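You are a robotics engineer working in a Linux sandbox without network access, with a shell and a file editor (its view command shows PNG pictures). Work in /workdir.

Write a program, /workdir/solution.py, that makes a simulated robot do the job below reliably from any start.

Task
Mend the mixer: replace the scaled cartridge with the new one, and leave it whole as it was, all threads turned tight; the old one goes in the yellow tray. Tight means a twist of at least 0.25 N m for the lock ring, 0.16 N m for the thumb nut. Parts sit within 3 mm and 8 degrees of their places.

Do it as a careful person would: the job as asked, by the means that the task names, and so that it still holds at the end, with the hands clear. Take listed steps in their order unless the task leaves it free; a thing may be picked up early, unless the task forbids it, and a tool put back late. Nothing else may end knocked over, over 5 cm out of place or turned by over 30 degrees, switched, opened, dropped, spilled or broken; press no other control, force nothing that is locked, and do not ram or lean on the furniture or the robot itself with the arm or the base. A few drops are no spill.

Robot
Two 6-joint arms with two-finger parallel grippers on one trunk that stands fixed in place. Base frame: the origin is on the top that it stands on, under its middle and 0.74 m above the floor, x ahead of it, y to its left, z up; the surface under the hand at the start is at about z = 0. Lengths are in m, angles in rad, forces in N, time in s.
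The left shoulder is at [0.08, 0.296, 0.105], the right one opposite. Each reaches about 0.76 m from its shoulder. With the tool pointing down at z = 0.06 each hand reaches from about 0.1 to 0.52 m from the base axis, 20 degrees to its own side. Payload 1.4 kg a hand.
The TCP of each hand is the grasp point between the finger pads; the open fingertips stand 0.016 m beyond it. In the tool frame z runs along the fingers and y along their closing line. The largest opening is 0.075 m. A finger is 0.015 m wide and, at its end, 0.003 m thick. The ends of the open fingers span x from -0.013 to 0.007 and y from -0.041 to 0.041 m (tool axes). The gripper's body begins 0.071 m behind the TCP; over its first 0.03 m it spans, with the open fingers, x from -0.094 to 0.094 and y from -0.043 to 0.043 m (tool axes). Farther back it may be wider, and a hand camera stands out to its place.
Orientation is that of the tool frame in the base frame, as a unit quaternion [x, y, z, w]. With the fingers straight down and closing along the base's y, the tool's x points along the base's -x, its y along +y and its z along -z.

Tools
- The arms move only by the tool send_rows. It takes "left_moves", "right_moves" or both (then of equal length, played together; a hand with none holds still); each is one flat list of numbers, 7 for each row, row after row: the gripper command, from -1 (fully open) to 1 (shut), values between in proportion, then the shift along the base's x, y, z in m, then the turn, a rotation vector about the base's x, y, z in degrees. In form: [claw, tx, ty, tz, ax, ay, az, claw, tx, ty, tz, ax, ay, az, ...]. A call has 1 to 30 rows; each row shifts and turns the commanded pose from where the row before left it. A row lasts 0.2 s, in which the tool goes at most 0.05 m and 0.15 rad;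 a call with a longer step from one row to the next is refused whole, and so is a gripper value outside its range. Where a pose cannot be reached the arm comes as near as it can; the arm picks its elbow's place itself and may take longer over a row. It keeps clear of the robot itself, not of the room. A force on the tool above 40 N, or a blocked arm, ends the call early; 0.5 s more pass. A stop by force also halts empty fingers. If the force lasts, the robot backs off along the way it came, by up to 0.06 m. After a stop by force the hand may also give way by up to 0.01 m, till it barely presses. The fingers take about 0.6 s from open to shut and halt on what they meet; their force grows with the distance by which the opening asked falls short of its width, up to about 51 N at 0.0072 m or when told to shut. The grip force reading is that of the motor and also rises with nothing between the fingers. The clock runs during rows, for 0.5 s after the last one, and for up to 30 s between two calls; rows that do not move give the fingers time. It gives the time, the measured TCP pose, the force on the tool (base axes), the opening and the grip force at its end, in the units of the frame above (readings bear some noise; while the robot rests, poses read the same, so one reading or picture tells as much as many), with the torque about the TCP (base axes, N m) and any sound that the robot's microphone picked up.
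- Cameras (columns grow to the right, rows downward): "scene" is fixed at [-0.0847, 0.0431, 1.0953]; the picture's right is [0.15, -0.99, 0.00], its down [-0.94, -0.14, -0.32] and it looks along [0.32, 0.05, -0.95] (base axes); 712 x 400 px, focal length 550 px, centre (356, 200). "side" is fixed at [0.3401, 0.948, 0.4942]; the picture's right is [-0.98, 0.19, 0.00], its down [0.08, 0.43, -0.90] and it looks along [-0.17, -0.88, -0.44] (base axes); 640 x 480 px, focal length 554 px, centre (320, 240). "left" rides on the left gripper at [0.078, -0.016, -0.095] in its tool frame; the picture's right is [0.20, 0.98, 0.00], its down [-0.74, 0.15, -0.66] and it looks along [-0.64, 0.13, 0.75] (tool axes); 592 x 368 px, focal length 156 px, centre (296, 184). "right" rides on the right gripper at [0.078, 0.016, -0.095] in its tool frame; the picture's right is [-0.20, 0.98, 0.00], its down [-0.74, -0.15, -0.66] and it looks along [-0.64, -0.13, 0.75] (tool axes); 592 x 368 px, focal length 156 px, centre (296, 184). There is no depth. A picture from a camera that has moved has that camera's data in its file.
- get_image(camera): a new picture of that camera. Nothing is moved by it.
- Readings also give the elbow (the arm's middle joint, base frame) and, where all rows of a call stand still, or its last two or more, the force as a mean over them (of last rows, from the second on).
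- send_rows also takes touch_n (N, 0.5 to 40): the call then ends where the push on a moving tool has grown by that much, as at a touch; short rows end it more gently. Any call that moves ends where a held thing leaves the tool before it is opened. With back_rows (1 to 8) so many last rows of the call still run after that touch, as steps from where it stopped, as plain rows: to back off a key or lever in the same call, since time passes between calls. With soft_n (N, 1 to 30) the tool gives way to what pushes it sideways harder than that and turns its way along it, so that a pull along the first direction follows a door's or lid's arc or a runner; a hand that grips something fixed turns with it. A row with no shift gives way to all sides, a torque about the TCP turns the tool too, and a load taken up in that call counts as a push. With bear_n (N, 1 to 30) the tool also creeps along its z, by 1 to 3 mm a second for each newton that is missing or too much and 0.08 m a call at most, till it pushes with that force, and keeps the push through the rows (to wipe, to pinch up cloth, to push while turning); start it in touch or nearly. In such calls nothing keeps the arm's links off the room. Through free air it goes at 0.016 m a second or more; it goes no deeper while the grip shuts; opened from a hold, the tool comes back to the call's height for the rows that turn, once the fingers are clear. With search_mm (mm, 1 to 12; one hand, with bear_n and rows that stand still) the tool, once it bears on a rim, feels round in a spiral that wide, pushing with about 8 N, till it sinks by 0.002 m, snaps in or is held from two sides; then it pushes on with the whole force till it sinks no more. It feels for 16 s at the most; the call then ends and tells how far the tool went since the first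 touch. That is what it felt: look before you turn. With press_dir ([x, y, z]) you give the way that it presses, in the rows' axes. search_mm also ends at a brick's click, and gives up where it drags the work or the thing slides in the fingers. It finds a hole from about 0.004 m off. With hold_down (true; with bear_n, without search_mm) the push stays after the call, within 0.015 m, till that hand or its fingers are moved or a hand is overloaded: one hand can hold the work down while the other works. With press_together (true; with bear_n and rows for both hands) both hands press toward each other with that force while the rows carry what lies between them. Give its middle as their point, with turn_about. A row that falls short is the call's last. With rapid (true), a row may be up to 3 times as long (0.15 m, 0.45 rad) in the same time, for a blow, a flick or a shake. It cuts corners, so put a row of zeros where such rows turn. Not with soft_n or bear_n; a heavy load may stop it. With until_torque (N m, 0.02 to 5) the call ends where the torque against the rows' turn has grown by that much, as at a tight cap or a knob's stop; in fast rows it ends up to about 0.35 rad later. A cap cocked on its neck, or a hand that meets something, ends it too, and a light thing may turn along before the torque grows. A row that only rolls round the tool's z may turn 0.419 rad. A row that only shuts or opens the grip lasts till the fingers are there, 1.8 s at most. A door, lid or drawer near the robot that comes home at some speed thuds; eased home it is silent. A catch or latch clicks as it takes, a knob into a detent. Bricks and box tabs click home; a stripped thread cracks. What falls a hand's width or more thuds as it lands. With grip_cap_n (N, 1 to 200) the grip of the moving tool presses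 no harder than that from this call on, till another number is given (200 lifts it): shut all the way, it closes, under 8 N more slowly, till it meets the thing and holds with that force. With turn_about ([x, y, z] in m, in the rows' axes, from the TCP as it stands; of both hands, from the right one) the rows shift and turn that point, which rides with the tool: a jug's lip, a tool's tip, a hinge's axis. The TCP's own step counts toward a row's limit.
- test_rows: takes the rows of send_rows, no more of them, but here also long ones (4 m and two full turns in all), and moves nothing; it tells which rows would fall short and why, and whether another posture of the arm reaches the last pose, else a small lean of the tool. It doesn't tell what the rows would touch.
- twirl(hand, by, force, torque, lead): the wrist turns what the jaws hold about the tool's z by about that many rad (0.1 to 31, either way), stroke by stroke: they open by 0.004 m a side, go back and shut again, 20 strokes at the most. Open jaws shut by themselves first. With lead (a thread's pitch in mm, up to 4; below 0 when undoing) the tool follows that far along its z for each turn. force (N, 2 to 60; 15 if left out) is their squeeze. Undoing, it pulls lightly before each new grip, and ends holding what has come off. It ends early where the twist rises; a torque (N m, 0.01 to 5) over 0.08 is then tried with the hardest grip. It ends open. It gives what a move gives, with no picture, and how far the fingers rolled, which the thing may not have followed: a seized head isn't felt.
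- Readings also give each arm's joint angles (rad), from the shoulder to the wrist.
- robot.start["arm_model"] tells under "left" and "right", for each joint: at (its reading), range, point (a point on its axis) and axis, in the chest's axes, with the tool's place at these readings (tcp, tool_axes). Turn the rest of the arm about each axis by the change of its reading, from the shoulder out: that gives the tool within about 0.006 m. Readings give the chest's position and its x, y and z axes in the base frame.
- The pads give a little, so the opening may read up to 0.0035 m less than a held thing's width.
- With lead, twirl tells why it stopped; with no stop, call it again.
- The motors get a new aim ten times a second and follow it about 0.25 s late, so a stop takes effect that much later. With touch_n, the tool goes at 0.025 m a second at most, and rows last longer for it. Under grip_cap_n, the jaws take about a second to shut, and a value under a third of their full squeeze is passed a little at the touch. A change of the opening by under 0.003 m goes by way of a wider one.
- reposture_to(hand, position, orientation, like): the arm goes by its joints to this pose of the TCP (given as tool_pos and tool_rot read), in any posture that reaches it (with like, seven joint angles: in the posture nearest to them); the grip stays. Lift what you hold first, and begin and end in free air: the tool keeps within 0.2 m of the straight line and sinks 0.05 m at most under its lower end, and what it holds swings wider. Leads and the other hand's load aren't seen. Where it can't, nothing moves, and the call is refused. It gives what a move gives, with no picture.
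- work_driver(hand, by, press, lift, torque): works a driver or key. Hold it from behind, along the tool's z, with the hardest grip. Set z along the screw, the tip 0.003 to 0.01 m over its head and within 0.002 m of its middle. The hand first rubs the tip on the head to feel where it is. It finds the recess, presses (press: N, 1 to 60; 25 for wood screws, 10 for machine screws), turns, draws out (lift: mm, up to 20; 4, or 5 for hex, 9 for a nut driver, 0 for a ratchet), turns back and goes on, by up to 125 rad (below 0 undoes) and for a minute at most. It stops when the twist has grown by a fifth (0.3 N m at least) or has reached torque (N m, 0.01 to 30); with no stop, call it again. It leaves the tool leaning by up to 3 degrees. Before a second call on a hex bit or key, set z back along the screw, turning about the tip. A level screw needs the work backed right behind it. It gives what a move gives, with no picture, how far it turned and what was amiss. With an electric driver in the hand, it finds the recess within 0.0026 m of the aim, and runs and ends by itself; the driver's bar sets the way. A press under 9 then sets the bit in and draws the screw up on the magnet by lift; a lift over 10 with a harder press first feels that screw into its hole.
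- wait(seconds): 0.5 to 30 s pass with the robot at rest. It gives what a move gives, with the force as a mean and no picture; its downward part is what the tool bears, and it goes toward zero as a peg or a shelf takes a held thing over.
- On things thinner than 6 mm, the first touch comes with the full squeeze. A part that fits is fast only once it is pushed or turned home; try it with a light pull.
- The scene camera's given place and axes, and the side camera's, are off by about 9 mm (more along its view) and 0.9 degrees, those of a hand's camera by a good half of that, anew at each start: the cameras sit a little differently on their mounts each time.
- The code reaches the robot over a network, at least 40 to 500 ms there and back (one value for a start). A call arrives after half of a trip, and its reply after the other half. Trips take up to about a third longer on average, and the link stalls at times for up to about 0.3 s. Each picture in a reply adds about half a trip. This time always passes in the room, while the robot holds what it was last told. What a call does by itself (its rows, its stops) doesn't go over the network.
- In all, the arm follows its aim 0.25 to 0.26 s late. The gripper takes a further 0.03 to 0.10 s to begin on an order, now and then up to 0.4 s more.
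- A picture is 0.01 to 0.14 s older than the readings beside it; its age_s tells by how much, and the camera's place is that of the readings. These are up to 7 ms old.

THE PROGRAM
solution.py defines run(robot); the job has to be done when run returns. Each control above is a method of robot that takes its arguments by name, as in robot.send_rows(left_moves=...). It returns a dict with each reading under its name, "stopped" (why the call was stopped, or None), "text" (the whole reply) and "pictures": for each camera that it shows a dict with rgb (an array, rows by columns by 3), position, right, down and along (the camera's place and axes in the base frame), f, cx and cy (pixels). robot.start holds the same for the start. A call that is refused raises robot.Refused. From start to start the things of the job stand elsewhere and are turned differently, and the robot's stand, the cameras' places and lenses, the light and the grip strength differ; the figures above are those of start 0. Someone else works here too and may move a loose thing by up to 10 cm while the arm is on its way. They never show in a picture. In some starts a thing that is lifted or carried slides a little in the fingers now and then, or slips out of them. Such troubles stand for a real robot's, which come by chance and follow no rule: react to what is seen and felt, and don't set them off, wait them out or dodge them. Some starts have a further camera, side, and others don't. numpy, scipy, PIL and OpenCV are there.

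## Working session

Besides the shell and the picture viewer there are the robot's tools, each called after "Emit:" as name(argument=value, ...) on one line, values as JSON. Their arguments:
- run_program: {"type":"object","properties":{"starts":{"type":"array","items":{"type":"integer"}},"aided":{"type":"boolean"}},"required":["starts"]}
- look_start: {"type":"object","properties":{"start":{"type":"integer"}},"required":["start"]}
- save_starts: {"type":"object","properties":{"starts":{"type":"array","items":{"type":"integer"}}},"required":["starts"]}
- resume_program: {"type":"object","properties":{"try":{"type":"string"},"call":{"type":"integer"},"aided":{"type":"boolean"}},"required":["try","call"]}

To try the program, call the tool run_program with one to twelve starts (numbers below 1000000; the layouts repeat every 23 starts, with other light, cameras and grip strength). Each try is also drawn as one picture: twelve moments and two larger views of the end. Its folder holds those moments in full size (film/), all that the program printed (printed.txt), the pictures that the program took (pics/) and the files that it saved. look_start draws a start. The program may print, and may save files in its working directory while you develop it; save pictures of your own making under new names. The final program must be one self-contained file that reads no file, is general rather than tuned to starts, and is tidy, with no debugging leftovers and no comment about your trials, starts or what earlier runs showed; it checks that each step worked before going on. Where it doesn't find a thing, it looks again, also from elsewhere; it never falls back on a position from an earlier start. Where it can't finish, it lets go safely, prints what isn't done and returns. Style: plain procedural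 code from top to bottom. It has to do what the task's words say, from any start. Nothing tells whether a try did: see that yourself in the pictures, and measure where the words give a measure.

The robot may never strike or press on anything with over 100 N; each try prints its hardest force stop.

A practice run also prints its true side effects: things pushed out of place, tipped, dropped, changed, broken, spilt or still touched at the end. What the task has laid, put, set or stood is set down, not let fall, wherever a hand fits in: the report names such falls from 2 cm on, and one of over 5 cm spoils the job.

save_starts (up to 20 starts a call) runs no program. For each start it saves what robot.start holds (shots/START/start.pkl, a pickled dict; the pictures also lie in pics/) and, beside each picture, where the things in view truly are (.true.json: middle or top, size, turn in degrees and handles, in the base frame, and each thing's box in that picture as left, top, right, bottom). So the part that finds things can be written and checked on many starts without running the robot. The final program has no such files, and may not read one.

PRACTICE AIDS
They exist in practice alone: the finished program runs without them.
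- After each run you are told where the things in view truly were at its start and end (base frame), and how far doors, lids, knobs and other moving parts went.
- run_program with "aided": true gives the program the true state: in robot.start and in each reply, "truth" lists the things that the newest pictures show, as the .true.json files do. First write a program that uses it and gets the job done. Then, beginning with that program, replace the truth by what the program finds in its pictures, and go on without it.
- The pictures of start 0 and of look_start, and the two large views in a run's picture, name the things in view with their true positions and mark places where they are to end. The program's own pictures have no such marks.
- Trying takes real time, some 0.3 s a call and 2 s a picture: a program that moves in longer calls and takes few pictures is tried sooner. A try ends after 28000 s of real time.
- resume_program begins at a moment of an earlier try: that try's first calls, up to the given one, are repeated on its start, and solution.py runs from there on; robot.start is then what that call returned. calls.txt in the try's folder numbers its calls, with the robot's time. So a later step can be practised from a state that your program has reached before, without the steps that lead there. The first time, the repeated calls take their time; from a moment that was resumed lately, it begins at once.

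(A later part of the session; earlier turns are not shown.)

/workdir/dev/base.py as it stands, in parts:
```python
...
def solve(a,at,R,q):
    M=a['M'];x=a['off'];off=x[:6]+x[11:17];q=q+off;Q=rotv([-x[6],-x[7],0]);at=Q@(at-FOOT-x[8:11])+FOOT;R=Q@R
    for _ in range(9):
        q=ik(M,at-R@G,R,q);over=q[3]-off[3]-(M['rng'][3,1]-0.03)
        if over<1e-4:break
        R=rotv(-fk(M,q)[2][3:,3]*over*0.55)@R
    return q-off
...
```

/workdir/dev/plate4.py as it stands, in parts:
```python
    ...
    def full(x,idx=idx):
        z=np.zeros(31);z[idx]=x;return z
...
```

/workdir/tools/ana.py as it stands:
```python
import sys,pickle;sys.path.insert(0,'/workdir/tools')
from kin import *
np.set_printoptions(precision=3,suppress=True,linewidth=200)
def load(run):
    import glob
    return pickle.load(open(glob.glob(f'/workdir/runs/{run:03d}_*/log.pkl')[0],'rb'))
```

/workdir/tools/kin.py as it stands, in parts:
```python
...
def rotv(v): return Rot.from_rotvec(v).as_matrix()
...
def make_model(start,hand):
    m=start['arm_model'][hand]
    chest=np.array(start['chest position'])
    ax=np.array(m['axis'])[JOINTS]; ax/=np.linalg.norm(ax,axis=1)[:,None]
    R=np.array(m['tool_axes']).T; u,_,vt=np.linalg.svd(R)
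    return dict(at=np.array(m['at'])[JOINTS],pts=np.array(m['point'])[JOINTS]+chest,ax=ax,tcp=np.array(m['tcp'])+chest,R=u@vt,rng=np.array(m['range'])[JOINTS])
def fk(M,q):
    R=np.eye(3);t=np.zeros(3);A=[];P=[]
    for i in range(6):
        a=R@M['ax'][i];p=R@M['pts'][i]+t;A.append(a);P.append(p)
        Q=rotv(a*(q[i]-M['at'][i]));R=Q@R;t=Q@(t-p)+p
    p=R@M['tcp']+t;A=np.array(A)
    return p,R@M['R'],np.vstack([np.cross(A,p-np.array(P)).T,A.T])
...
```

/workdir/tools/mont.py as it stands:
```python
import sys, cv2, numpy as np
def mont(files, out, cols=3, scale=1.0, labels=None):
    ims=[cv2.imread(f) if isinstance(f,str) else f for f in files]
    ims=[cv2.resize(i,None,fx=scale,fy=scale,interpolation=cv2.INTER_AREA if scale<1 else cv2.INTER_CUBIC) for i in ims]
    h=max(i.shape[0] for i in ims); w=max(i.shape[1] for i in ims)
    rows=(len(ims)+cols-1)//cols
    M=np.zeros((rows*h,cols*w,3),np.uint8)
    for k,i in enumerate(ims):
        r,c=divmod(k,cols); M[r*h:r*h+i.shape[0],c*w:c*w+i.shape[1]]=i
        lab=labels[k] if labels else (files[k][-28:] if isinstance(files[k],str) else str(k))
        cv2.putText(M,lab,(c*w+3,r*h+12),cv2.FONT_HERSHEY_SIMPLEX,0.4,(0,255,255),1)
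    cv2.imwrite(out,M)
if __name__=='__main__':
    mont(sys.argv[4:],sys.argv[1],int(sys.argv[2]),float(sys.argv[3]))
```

View /workdir/v/a.png

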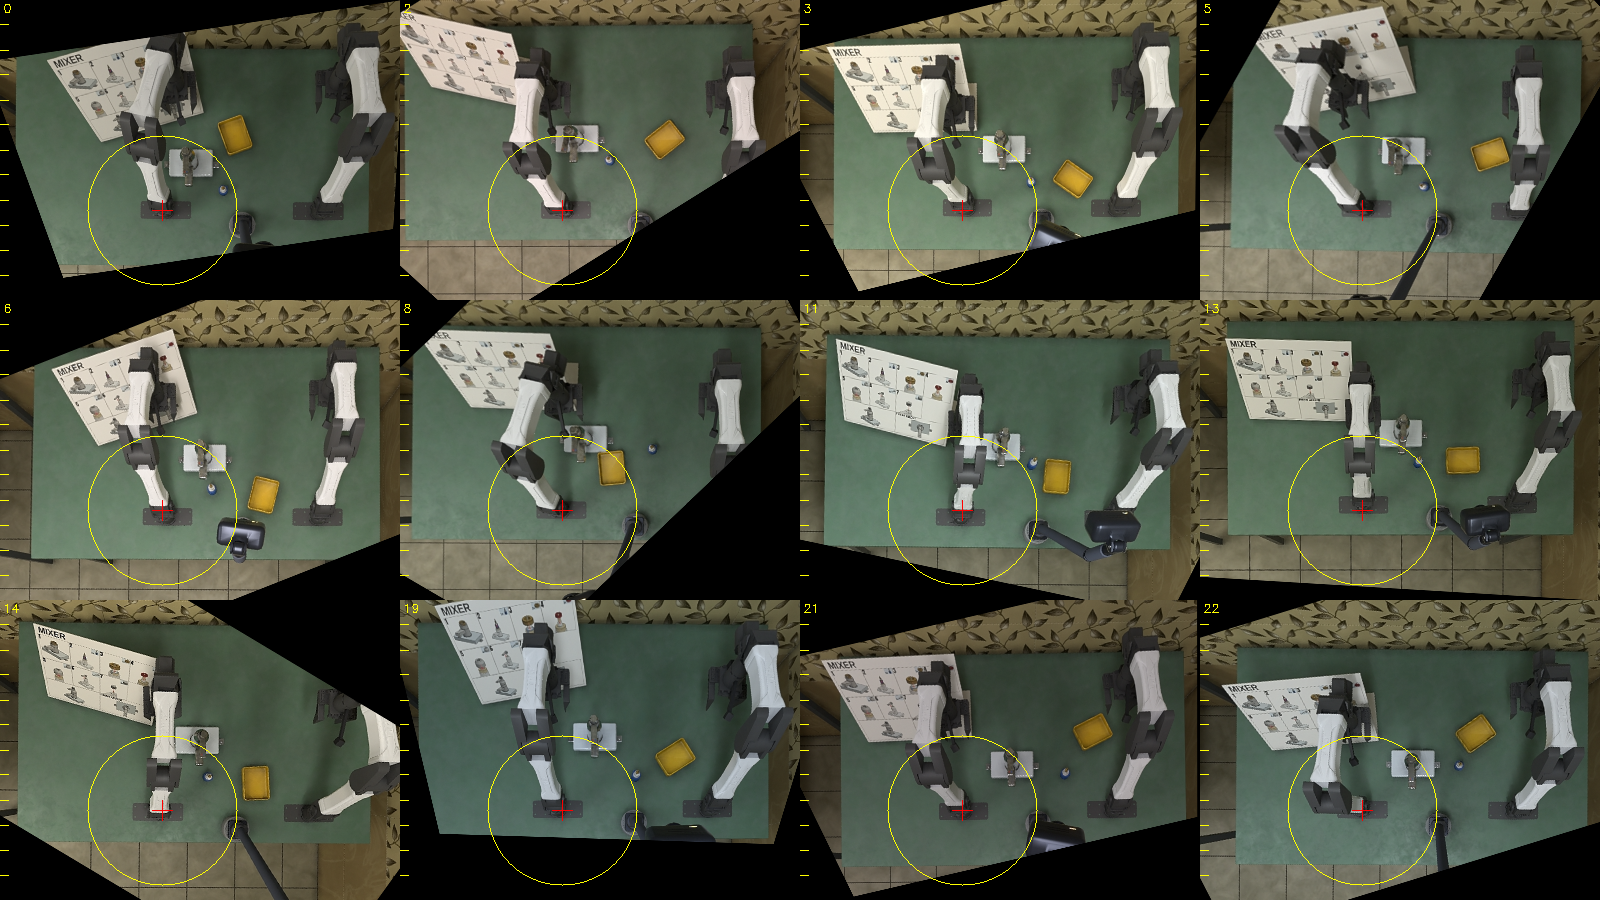

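```bash
cd /workdir && df -h . | tail -1
mkdir -p src && cat > src/1_arm.py <<'E'
"""Replace the cartridge of a mixer tap, using the left arm and its camera.

The arm is soft and its readings are off, so its errors are estimated from the outline of the
mixer's base plate, its friction is learnt as it moves, and every contact is made by pressing
gently until the hand stops sinking. Lengths are in m, angles in rad.
"""
from types import SimpleNamespace

import cv2
import numpy as np
from scipy.ndimage import gaussian_filter1d
from scipy.optimize import least_squares
from scipy.spatial.transform import Rotation

deg = np.radians
UP = np.array([0., 0., 1.])
JOINTS = [0, 1, 3, 4, 5, 6]          # the entries of a joint reading that are real joints
FINGERTIP = np.array([0., 0., .014])  # from the TCP; "the hand" always means this point
FULL_OPENING = .075
FULL_GRIP = 200
LEAN = deg(13)                       # the wrist reaches above the mixer only with the tool leaning
TRAVEL_HEIGHT = .19
TRAVEL_RADIUS = .26

# What is estimated: offsets of joints 2 to 6, tilt of the arm's foot (2), its height, the mixer's
# x, y and turn, and the play of each joint at the moment of the newest picture.
LASTING = 11
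ESTIMATE_START = np.r_[.008, .008, -.04, 0, 0, 0, -.022, -.002, np.zeros(9)]
ESTIMATE_SPREAD = np.r_[.012, .012, .03, .02, .06, .008, .01, .004, .015, .015, .1,
                        .003, .001, .001, .002, .002, .002]

now = SimpleNamespace()              # everything known about the arm and the work


class Stuck(Exception):
    """A step cannot be done."""


class Dropped(Stuck):
    """The held part has left the fingers."""


# ---------------------------------------------------------------- geometry

def turn(vector):
    return Rotation.from_rotvec(vector).as_matrix()


def turn_vector(matrix):
    return Rotation.from_matrix(matrix).as_rotvec()


def spin(yaw):
    return turn(UP * yaw)


def tool_axes(yaw, lean=LEAN):
    """Fingers down, leaning outward along the heading `yaw` and closing across it."""
    return spin(yaw) @ turn([0, -lean, 0]) @ np.diag([-1., 1., -1.])


def heading(axes):
    return np.arctan2(-axes[0, 1], axes[1, 1])


def wrap(angle):
    return (angle + np.pi) % (2 * np.pi) - np.pi


def at_height(point, z):
    return np.array([point[0], point[1], z])


def around_arm(radius, azimuth, z):
    return now.foot + [radius * np.cos(azimuth), radius * np.sin(azimuth), z]


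def azimuth_of(point):
    return np.arctan2(point[1] - now.foot[1], point[0] - now.foot[0])


def apart(a, b):
    return np.hypot(a[0] - b[0], a[1] - b[1])


def nearest_rotation(matrix):
    u, _, vt = np.linalg.svd(np.array(matrix, float))
    return u @ vt


# ---------------------------------------------------------------- kinematics

def read_model(start):
    model, chest = start["arm_model"]["left"], np.array(start["chest position"])
    axes = np.array(model["axis"])[JOINTS]
    now.joint_axes = axes / np.linalg.norm(axes, axis=1, keepdims=True)
    now.joint_points = np.array(model["point"])[JOINTS] + chest
    now.home = np.array(model["at"])[JOINTS]
    now.home_pose = np.array(model["tcp"]) + chest, nearest_rotation(model["tool_axes"]).T
    now.limits = np.array(model["range"])[JOINTS].T
    now.foot = at_height(now.joint_points[0], 0)


def forward(q):
    """Position, axes and Jacobian of the TCP as the robot itself reckons them."""
    rotation, shift, axes, points = np.eye(3), np.zeros(3), [], []
    for axis, point, step in zip(now.joint_axes, now.joint_points,
                                 turn(now.joint_axes * (q - now.home)[:, None])):
        axes.append(rotation @ axis)
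        points.append(rotation @ point + shift)
        rotation = rotation @ step
        shift = points[-1] - rotation @ point
    tcp = rotation @ now.home_pose[0] + shift
    jacobian = np.hstack([np.cross(axes, tcp - np.array(points)), axes]).T
    return tcp, rotation @ now.home_pose[1], jacobian


def inverse(position, axes, q):
    q = np.array(q, float)
    for _ in range(60):
        p, r, jacobian = forward(q)
        error = np.r_[position - p, turn_vector(axes @ r.T)]
        if np.abs(error).max() < 1e-6:
            break
        step = np.linalg.solve(jacobian.T @ jacobian + 1e-6 * np.eye(6), jacobian.T @ error)
        q += step * min(1, .4 / np.abs(step).max())
    q[5] = wrap(q[5])
    return q


def arm_errors(estimate):
    return np.r_[0, estimate[:5]] + estimate[LASTING:], turn([estimate[5], estimate[6], 0]), UP * estimate[7]


def hand(q=None, estimate=None):
    """Where the fingertips truly are, and the tool's axes."""
    offsets, tilt, rise = arm_errors(now.estimate if estimate is None else estimate)
    p, r, _ = forward((now.q if q is None else q) + offsets)
    return tilt @ (p + r @ FINGERTIP - now.foot) + now.foot + rise, tilt @ r


def joints_for(position, axes, q=None):
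    """Joint readings that put the hand there. Where the wrist would pass its limit, it leans more."""
    if q is None:
        q = now.home + np.r_[azimuth_of(position) - azimuth_of(now.home_pose[0]), np.zeros(5)]
    offsets, tilt, rise = arm_errors(now.estimate)
    position, axes, q = tilt.T @ (position - now.foot - rise) + now.foot, tilt.T @ axes, q + offsets
    for _ in range(12):
        q = inverse(position - axes @ FINGERTIP, axes, q)
        excess = q[3] - offsets[3] - (now.limits[1, 3] - .03)
        if excess < 1e-4:
            break
        axes = turn(-.55 * excess * forward(q)[2][3:, 3]) @ axes
    return q - offsets


def reachable(position, axes):
    q = joints_for(position, axes)
    p, r = hand(q)
    return (np.all(q > now.limits[0] + .02) and np.all(q < now.limits[1] - .02)
            and np.linalg.norm(p - position) < .001 and np.linalg.norm(turn_vector(r @ axes.T)) < deg(1))


# ---------------------------------------------------------------- motion

def note_reading(reply):
    now.reading = reply
    now.q = inverse(np.array(reply["left_tool_pos"]), Rotation.from_quat(reply["left_tool_rot"]).as_matrix(),
                    np.array(reply["left_joint angles"])[JOINTS])


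def opening():
    return now.reading["left_gripper_width"]


def twist():
    return now.reading["left_ft_torque"][2]


def reposture(side, position, axes, **options):
    note_reading(now.robot.reposture_to(hand=side, position=[float(v) for v in position],
                                        orientation=Rotation.from_matrix(axes).as_quat().tolist(), **options))


def renew_aim():
    """After a call that ended early the commanded pose is only roughly known: set it anew."""
    aim = np.clip(now.q, now.limits[0] + .03, now.limits[1] - .03)
    try:
        reposture("left", *forward(aim)[:2], like=np.insert(aim, 2, 0).tolist())
    except now.robot.Refused:
        return
    now.aim, now.aim_known = aim, True


def send(rows):
    """Play rows. True if all of them were played."""
    for first in range(0, len(rows), 30):
        reply = now.robot.send_rows(left_moves=np.ravel(rows[first:first + 30]).tolist(), grip_cap_n=now.squeeze)
        note_reading(reply)
        now.heard = reply["text"]
        if reply["stopped"] or "out of reach" in reply["text"]:
            now.aim, now.aim_known = now.q, False
            return False
    return True


def follow(path, touching=False):
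    """Go through joint readings; a plain number in the path is an opening for the fingers.

    A joint stops short of its aim by its friction, so each aim leads by that much in the way the
    joint is going. Moves through free air improve the figures for this."""
    rows, aim, at = [], now.aim, now.q
    lead, way = aim - at, np.zeros(6)
    for item in path:
        if np.isscalar(item):
            rows += [[now.claw] + [0] * 6] * bool(rows)
            now.claw = float(np.clip(1 - 2 * item / FULL_OPENING, -1, 1))
            rows.append([now.claw] + [0] * 6)
            continue
        moves = np.abs(item - at) > 7e-4
        way, at = np.where(moves, np.sign(item - at), way), np.where(moves, item, at)
        lead = np.where(moves, now.sag + way * now.friction, lead)
        goal = np.clip(at + lead, now.limits[0] + .004, now.limits[1] - .004)
        (p0, r0, _), (p1, r1, _) = forward(aim), forward(goal)
        shift, rotation = p1 - p0, turn_vector(r1 @ r0.T)
        count = int(max(np.linalg.norm(shift) / .049, np.linalg.norm(rotation) / .149)) + 1
        rows += [[now.claw, *shift / count, *np.degrees(rotation) / count]] * count
        aim = goal
    before, done = now.q, send(rows + [[now.claw] + [0] * 6])
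    if done:
        now.aim = aim
        if now.aim_known and not touching:
            miss = np.clip(at - now.q, -.005, .005) * (np.abs(now.q - before) > .004) * np.abs(way)
            now.sag = now.sag + .3 * miss
            now.friction = np.clip(now.friction + .15 * miss * way, .002, .03)
    if now.held and opening() < now.held.width - .004:
        now.held = None
        raise Dropped("the part slipped out of the fingers")
    return done


def through(poses, q=None):
    path = [now.q if q is None else q]
    for position, axes in poses:
        path.append(joints_for(position, axes, path[-1]))
    return path[1:]


def straight(position, axes, step):
    p, r = hand()
    rotation = turn_vector(axes @ r.T)
    count = int(max(np.linalg.norm(position - p) / step, np.linalg.norm(rotation) / .1)) + 1
    return through((p + (position - p) * t, turn(rotation * t) @ r) for t in np.arange(1, count + 1) / count)


def arc(position, first, last):
    """The hand's path for turning about the upright through `position` between two headings."""
    count = int(abs(last - first) / .125) + 1
    return through((position, tool_axes(yaw)) for yaw in np.linspace(first, last, count + 1)[1:])


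def sweep(first, last):
    """An even path between two joint readings."""
    count = int(np.linalg.norm(last - first) / .125) + 1
    return list(np.linspace(first, last, count + 1)[1:])


def go(position, axes, step=.02, touching=False):
    return follow(straight(position, axes, step), touching)


def grip(width, squeeze=FULL_GRIP):
    now.squeeze = squeeze
    follow([width], touching=True)


def rise(height=TRAVEL_HEIGHT):
    p, r = hand()
    if p[2] < height - .01:
        go(at_height(p, height), r, .012)
    if not now.aim_known:
        renew_aim()


def travel(position, axes):
    """Go over everything on the table to a pose, coming down to it from above."""
    for _ in range(2):
        rise()
        above = at_height(position, max(TRAVEL_HEIGHT, position[2]))
        stops = [now.q, joints_for(above, axes)]
        azimuths = azimuth_of(hand()[0]), azimuth_of(position)
        if max(azimuths) > 0 and min(azimuths) < deg(55) and abs(azimuths[1] - azimuths[0]) > deg(25):
            inner = sorted(np.clip(deg([0, 50]), min(azimuths), max(azimuths)), key=lambda a: abs(a - azimuths[0]))
            stops[1:1] = [joints_for(around_arm(TRAVEL_RADIUS, a, above[2]), tool_axes(a)) for a in inner]
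        path = [q for first, last in zip(stops, stops[1:]) for q in sweep(first, last)]
        heights = np.linspace(above[2], position[2], int((above[2] - position[2]) / .025) + 2)[1:]
        if follow(path + through(((at_height(position, z), axes) for z in heights), stops[-1])):
            return
    raise Stuck("the arm cannot get to " + str(np.round(position, 2)))


def press_down(position, axes, lowest, push=.009):
    """Sink along the upright through `position` until something stops the hand, which then presses
    with about 1 N for each mm of `push`. False if nothing did above the height `lowest`."""
    while hand()[0][2] > lowest:
        before = hand()[0][2]
        go(at_height(position, before - push), axes, .005, touching=True)
        if before - hand()[0][2] < .002:
            return True
    return False


def relax():
    """Stay in place and stop pressing."""
    p0, r0, _ = forward(now.aim)
    aim = np.clip(now.q + now.sag, now.limits[0] + .004, now.limits[1] - .004)
    p1, r1, _ = forward(aim)
    if send([[now.claw, *(p1 - p0) / 3, *np.degrees(turn_vector(r1 @ r0.T)) / 3]] * 3):
        now.aim = aim
E
cat > src/2_see.py <<'E'


# ---------------------------------------------------------------- shapes
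# A shape is a list of convex pieces, each given by points on it.

def lathe(*profile, count=40):
    a = np.arange(count) * 2 * np.pi / count
    return np.vstack([np.c_[r * np.cos(a), r * np.sin(a), np.full(count, z)] for r, z in profile])


def box(xs, ys, zs, rounding=0):
    corners = np.array([[x, y, z] for x in np.add(xs, [rounding, -rounding])
                        for y in np.add(ys, [rounding, -rounding]) for z in np.add(zs, [rounding, -rounding])])
    if not rounding:
        return corners
    ball = lathe(*[(np.cos(e), np.sin(e)) for e in np.linspace(-np.pi / 2, np.pi / 2, 13)], count=16)
    return (corners[:, None] + rounding * ball).reshape(-1, 3)


def placed(shape, position, axes):
    return [piece @ axes.T + position for piece in shape]


def fingers(width):
    """Both fingers in the hand's frame."""
    levels = [box((-.0048, .0071), (-.0001, .0027), (-.001, -.001)),
              box((-.0274, .0068), (.0006, .0075), (-.027, -.027)),
              box((-.0545, .007), (.0027, .0197), (-.057, -.057))]
    return [(np.vstack(levels[k:k + 2]) + [0, width / 2, 0]) * [1, side, 1] for side in (1, -1) for k in (0, 1)]


PALM = box((-.058, .04), (-.094, .094), (-.13, -.078))
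CAMERA_PLACE = np.array([.078, -.016, -.1091])
CAMERA_AXES = turn(deg([-34.335, -27.945, 74.696]))

# The mixer, from the foot of its axis, with the spout along -x.
PLATE = box((-.0498, .0552), (-.085, .085), (.002, .024), .0074)
ON_PLATE = [lathe((.030, .018), (.028, .11), (.017, .162)), box((-.082, 0), (-.02, .02), (.132, .148)),
            box((-.1, 0), (-.014, .014), (.05, .082)),
            box((-.013, .013), (-.108, -.088), (0, .004)), box((-.013, .013), (.088, .108), (0, .004))]
STUD_TOP = .156


def mixer(estimate=None):
    x, y, yaw = (now.estimate if estimate is None else estimate)[8:LASTING]
    return np.array([x, y, 0]), spin(yaw)


# ---------------------------------------------------------------- colours
# Pictures are divided by the table's colour, which takes out exposure and colour cast.

def hues(rgb):
    r, g, b = np.moveaxis(np.log(np.maximum(rgb, 0) + .1), -1, 0)
    return r - g, b - g, rgb[..., 1]


def balanced(rgb):
    rgb = np.asarray(rgb, np.float32)
    small = cv2.blur(rgb, (5, 5))[::4, ::4].reshape(-1, 3)
    greenness = small[:, 1] / (small[:, 0] + 15)
    table = np.median(small[greenness >= np.percentile(greenness, 85)], axis=0)
    table = np.median(small[coloured(small / table, "table")], axis=0)
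    return rgb / table


def coloured(rgb, colour):
    red, blue, light = hues(rgb)
    if colour == "table":
        return (np.abs(red) < .13) & (np.abs(blue) < .2)
    if colour == "white":
        return (red > .1) & (red < .5) & (blue > .03) & (blue < .45) & (light > 1.15)
    if colour == "dark":
        return (red > .05) & (light < .85)
    if colour == "chrome":
        return (red > .13) & (red < .7) & (blue > -.35)
    if colour == "red":
        return (red > .65) & (red + blue > .35)
    if colour == "blue":
        return (blue > .4) & (blue - red > .4)
    return (blue < -.4) & (red > .1) & (red + blue < .35)


# For each colour, a mix of the channels that is higher on it than on the table.
CONTRAST = {"white": [.5, 0, .5], "dark": [-.3, -.6, -.1], "chrome": [1.5, -1.5, 0],
            "red": [.5, -.5, 0], "blue": [0, -.7, .7], "yellow": [.6, 0, -.6]}


# ---------------------------------------------------------------- cameras

def take_picture(camera):
    picture = now.robot.get_image(camera=camera)["pictures"][camera]
    return SimpleNamespace(rgb=balanced(picture["rgb"]), f=picture["f"],
                           centre=np.array([picture["cx"], picture["cy"]]) - .5,
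                           position=np.array(picture["position"], float), hidden=[],
                           axes=nearest_rotation([picture["right"], picture["down"], picture["along"]]).T)


def on_hand(view, position, axes, mount=None):
    """The hand camera's picture as seen from a given pose of the hand."""
    mount = now.mount if mount is None else mount
    return SimpleNamespace(**{**vars(view), "position": position + axes @ (CAMERA_PLACE + mount[:3]),
                              "axes": axes @ turn(mount[3:]) @ CAMERA_AXES})


def look():
    view = on_hand(take_picture("left"), *hand())
    own = fingers(opening()) + [PALM]
    if now.held:
        own += placed(PARTS[now.held.name].solid, now.held.position, now.held.axes)
    view.hidden = placed(own, *hand())
    return view


def project(view, points):
    local = (points - view.position) @ view.axes
    return view.f * local[..., :2] / np.maximum(local[..., 2:], 1e-3) + view.centre


def on_plane(view, pixels, z):
    rays = np.concatenate([(pixels - view.centre) / view.f, np.ones_like(pixels[..., :1])], -1) @ view.axes.T
    return view.position + rays * (z - view.position[2]) / rays[..., 2:]


def cover(view, shape, margin=0):
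    """Mask of the pixels that a shape covers."""
    mask = np.zeros(view.rgb.shape[:2], np.uint8)
    for piece in shape:
        pixels = np.round(np.clip(project(view, piece), -3000, 3000) * 8).astype(np.int32)
        cv2.fillConvexPoly(mask, cv2.convexHull(pixels), 1, shift=3)
    return cv2.dilate(mask, cv2.getStructuringElement(cv2.MORPH_ELLIPSE, (2 * margin + 1,) * 2))


def sample(image, pixels, method=cv2.INTER_LINEAR):
    pixels = np.atleast_3d(pixels.T).T.astype(np.float32)
    return cv2.remap(image, pixels[..., 0], pixels[..., 1], method)


CELL = .002
GRID = np.stack(np.meshgrid(np.arange(-.1, .7, CELL), np.arange(-.5, .8, CELL), [0.], indexing="ij"), -1)[:, :, 0]


def from_above(view, colour, z):
    """Where on GRID, at the height z, the picture has a colour."""
    mask = coloured(view.rgb, colour) & (cover(view, view.hidden, 3) == 0)
    return (sample(mask.astype(np.float32), project(view, GRID + UP * z)) > .5).astype(np.uint8)


# ---------------------------------------------------------------- fitting outlines

def outline(view, shape, hidden):
    """Visible spots on a shape's outline: each lies between two of its points and has a normal."""
    height, width = view.rgb.shape[:2]
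    pixels = [project(view, piece) for piece in shape]
    hulls = [cv2.convexHull(p.astype(np.float32), returnPoints=False)[:, 0] for p in pixels]
    sides = [np.roll(p[h], -1, 0) - p[h] for p, h in zip(pixels, hulls)]
    lengths = [np.linalg.norm(s, axis=1) + 1e-9 for s in sides]
    normals = [np.c_[s[:, 1], -s[:, 0]] / n[:, None] for s, n in zip(sides, lengths)]
    mask, spots, first = cover(view, hidden, 2), [], 0
    for k, hull in enumerate(hulls):
        along = np.r_[0, np.cumsum(lengths[k])]
        marks = np.arange(1e-10, along[-1], max(1.7, along[-1] / 400))
        side = np.searchsorted(along, marks) - 1
        i, j, n = hull[side], np.roll(hull, -1)[side], normals[k][side]
        blend = ((marks - along[side]) / lengths[k][side])[:, None]
        at = project(view, shape[k][i] * (1 - blend) + shape[k][j] * blend)
        shown = (at > 4).all(1) & (at < [width - 5, height - 5]).all(1)
        shown &= sample(mask, at, cv2.INTER_NEAREST)[0] == 0
        for other in set(range(len(shape))) - {k}:
            reach = (pixels[other][hulls[other]] * normals[other]).sum(1)
            shown &= ((at + n) @ normals[other].T - reach).max(1) > .7
        spots.append([v[shown] for v in (i + first, j + first, blend, n, at)])
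        first += len(shape[k])
    return [np.concatenate(column) for column in zip(*spots)]


def match_outline(view, shape, colour, reach):
    """Pair the spots of the outline with edges of the colour up to `reach` pixels from them."""
    i, j, blend, normal, at = outline(view, shape, view.hidden)
    if not len(i):
        return (i, j, blend, normal, at), 0
    steps = np.arange(-reach - 3, reach + 3.01, .25)
    pixels = at[:, None] + steps[:, None] * normal[:, None]
    tangent = np.c_[-normal[:, 1], normal[:, 0]][:, None]
    rgb = sum(sample(view.rgb, pixels + side * tangent, cv2.INTER_CUBIC) for side in (-.7, 0, .7)) / 3
    fall = -4 * gaussian_filter1d(rgb @ CONTRAST[colour], 2., axis=1, order=1)
    inside = coloured(rgb, colour)
    edge = (fall >= np.roll(fall, 1, 1)) & (fall > np.roll(fall, -1, 1)) & np.roll(inside, 7, 1)
    edge &= np.roll(coloured(rgb, "table") if colour == "white" else ~inside | (colour == "dark"), -10, 1)
    strength = (fall * edge)[:, 12:-12]
    best, rows = strength.argmax(1) + 12, np.arange(len(i))
    before, peak, after = fall[rows, best - 1], fall[rows, best], fall[rows, best + 1]
    offset = steps[best] + .125 * (before - after) / np.minimum(before - 2 * peak + after, -1e-6)
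    found = strength.max(1) > .035
    return [v[found] for v in (i, j, blend, normal, at + offset[:, None] * normal)], len(i)


def misfit(view, shape, pairs):
    i, j, blend, normal, edge = pairs
    points = np.vstack(shape)
    return ((project(view, points[i] * (1 - blend) + points[j] * blend) - edge) * normal).sum(1)


def fit_outline(scene, start, covariance, colour, reaches):
    """Adjust the numbers x until the shapes fit their pictures; scene(x) lists (view, shape).

    Gives x, its covariance, and the number and share of spots that fit in the last picture."""
    x, weight = start, np.linalg.inv(np.linalg.cholesky(covariance))
    for reach in reaches:
        matches = [match_outline(view, shape, colour, reach) for view, shape in scene(x)]

        def residuals(x):
            r = np.concatenate([misfit(*seen, m[0]) for seen, m in zip(scene(x), matches)]) / (.3 + .15 * reach)
            return np.r_[1.5 * np.sign(r) * np.sqrt(np.log1p(r * r)), weight @ (x - start)]

        result = least_squares(residuals, x, x_scale=.01, ftol=1e-4)
        x = result.x
    count = int((np.abs(misfit(*scene(x)[-1], matches[-1][0])) < 1).sum())
    return SimpleNamespace(x=x, covariance=np.linalg.inv(result.jac.T @ result.jac),
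                           count=count, share=count / max(matches[-1][1], 1))
E
cat > tools/old.py <<'E'
# views (new style) from old exploration logs
import sys;sys.path.insert(0,'/workdir/tools')
import ana,kin as K,pickle,glob,numpy as np
from mont import mont
for f in sorted(glob.glob('/workdir/src/[123]*.py')):exec(open(f).read())
_s=pickle.load(open('/workdir/shots/20/start.pkl','rb'));_M=K.make_model(_s,'left');read_model(_s)
def oldviews(run):
    out={}
    for d in ana.load(run):
        if 'q' in d and 'left' in d.get('pictures',{}):
            x=d['off'];p,R,_=K.fk(_M,d['q']+x[:6]+x[11:17]);Q=K.rotv([x[6],x[7],0]);F=np.array([.06,.3,0]);p=Q@(p-F)+F+x[8:11];R=Q@R;p=p+R@FINGERTIP
            pic=d['pictures']['left'];v=SimpleNamespace(rgb=balanced(pic['rgb']),raw=np.asarray(pic['rgb']),f=pic['f'],centre=np.array([pic['cx'],pic['cy']])-.5)
            v=on_hand(v,p,R,d['mount']);v.w=d['state']['left_gripper_width'];v.hidden=placed(fingers(v.w)+[PALM],p,R);v.hand=p,R
            v.truth={t['name']:t for t in d.get('truth',[])};v.force=d['state']['left_gripper_force'];out[d['n']]=v
    return out
def show(v,shapes,c=None,s=50,size=360,pts=None):
    c=project(v,np.vstack(shapes[0]).mean(0)) if c is None else np.array(c,float);z=size/(2*s)
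    im=cv2.warpAffine(np.ascontiguousarray(v.raw[:,:,::-1]),np.array([[z,0,size/2-z*c[0]],[0,z,size/2-z*c[1]]]),(size,size),flags=cv2.INTER_CUBIC)
    for sh,col in zip(shapes,[(0,255,255),(255,0,255),(255,255,0)]):
        for P in sh:cv2.polylines(im,[cv2.convexHull(np.round(((np.clip(project(v,P),-900,1500)-c)*z+size/2)*8).astype(np.int32))],True,col,1,cv2.LINE_AA,3)
    if pts is not None:
        for p in pts:cv2.circle(im,tuple(np.round((p-c)*z+size/2).astype(int)),1,(0,0,255),-1)
    return im
E
cat > v/t.py <<'E'
exec(open('/workdir/tools/old.py').read())
T=[];pal={'table':(60,110,60),'chrome':(150,150,150),'dark':(20,20,20),'white':(255,255,255),'red':(0,0,255),'blue':(255,0,0),'yellow':(0,200,255)}
def cls(u):
    im=np.full(u.shape,(200,0,200),np.uint8)
    for k,c in pal.items():im[coloured(u,k)]=c
    return im
for s in(2,7,21,19):
    d=pickle.load(open(f'shots/{s}/start.pkl','rb'))
    T.append(cv2.resize(cls(balanced(d['pictures']['scene']['rgb'])),(592,368),interpolation=0));T.append(cls(balanced(d['pictures']['left']['rgb'])))
V=oldviews(17)
for n in(335,326,337,339):
    k=min(V,key=lambda k:abs(k-n));T.append(cls(V[k].rgb))
mont(T,'v/a.png',3,1,['']*12)
E
python3 v/t.py
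```

```text
/dev/vda        252G  2.1G   80G   3% /
```

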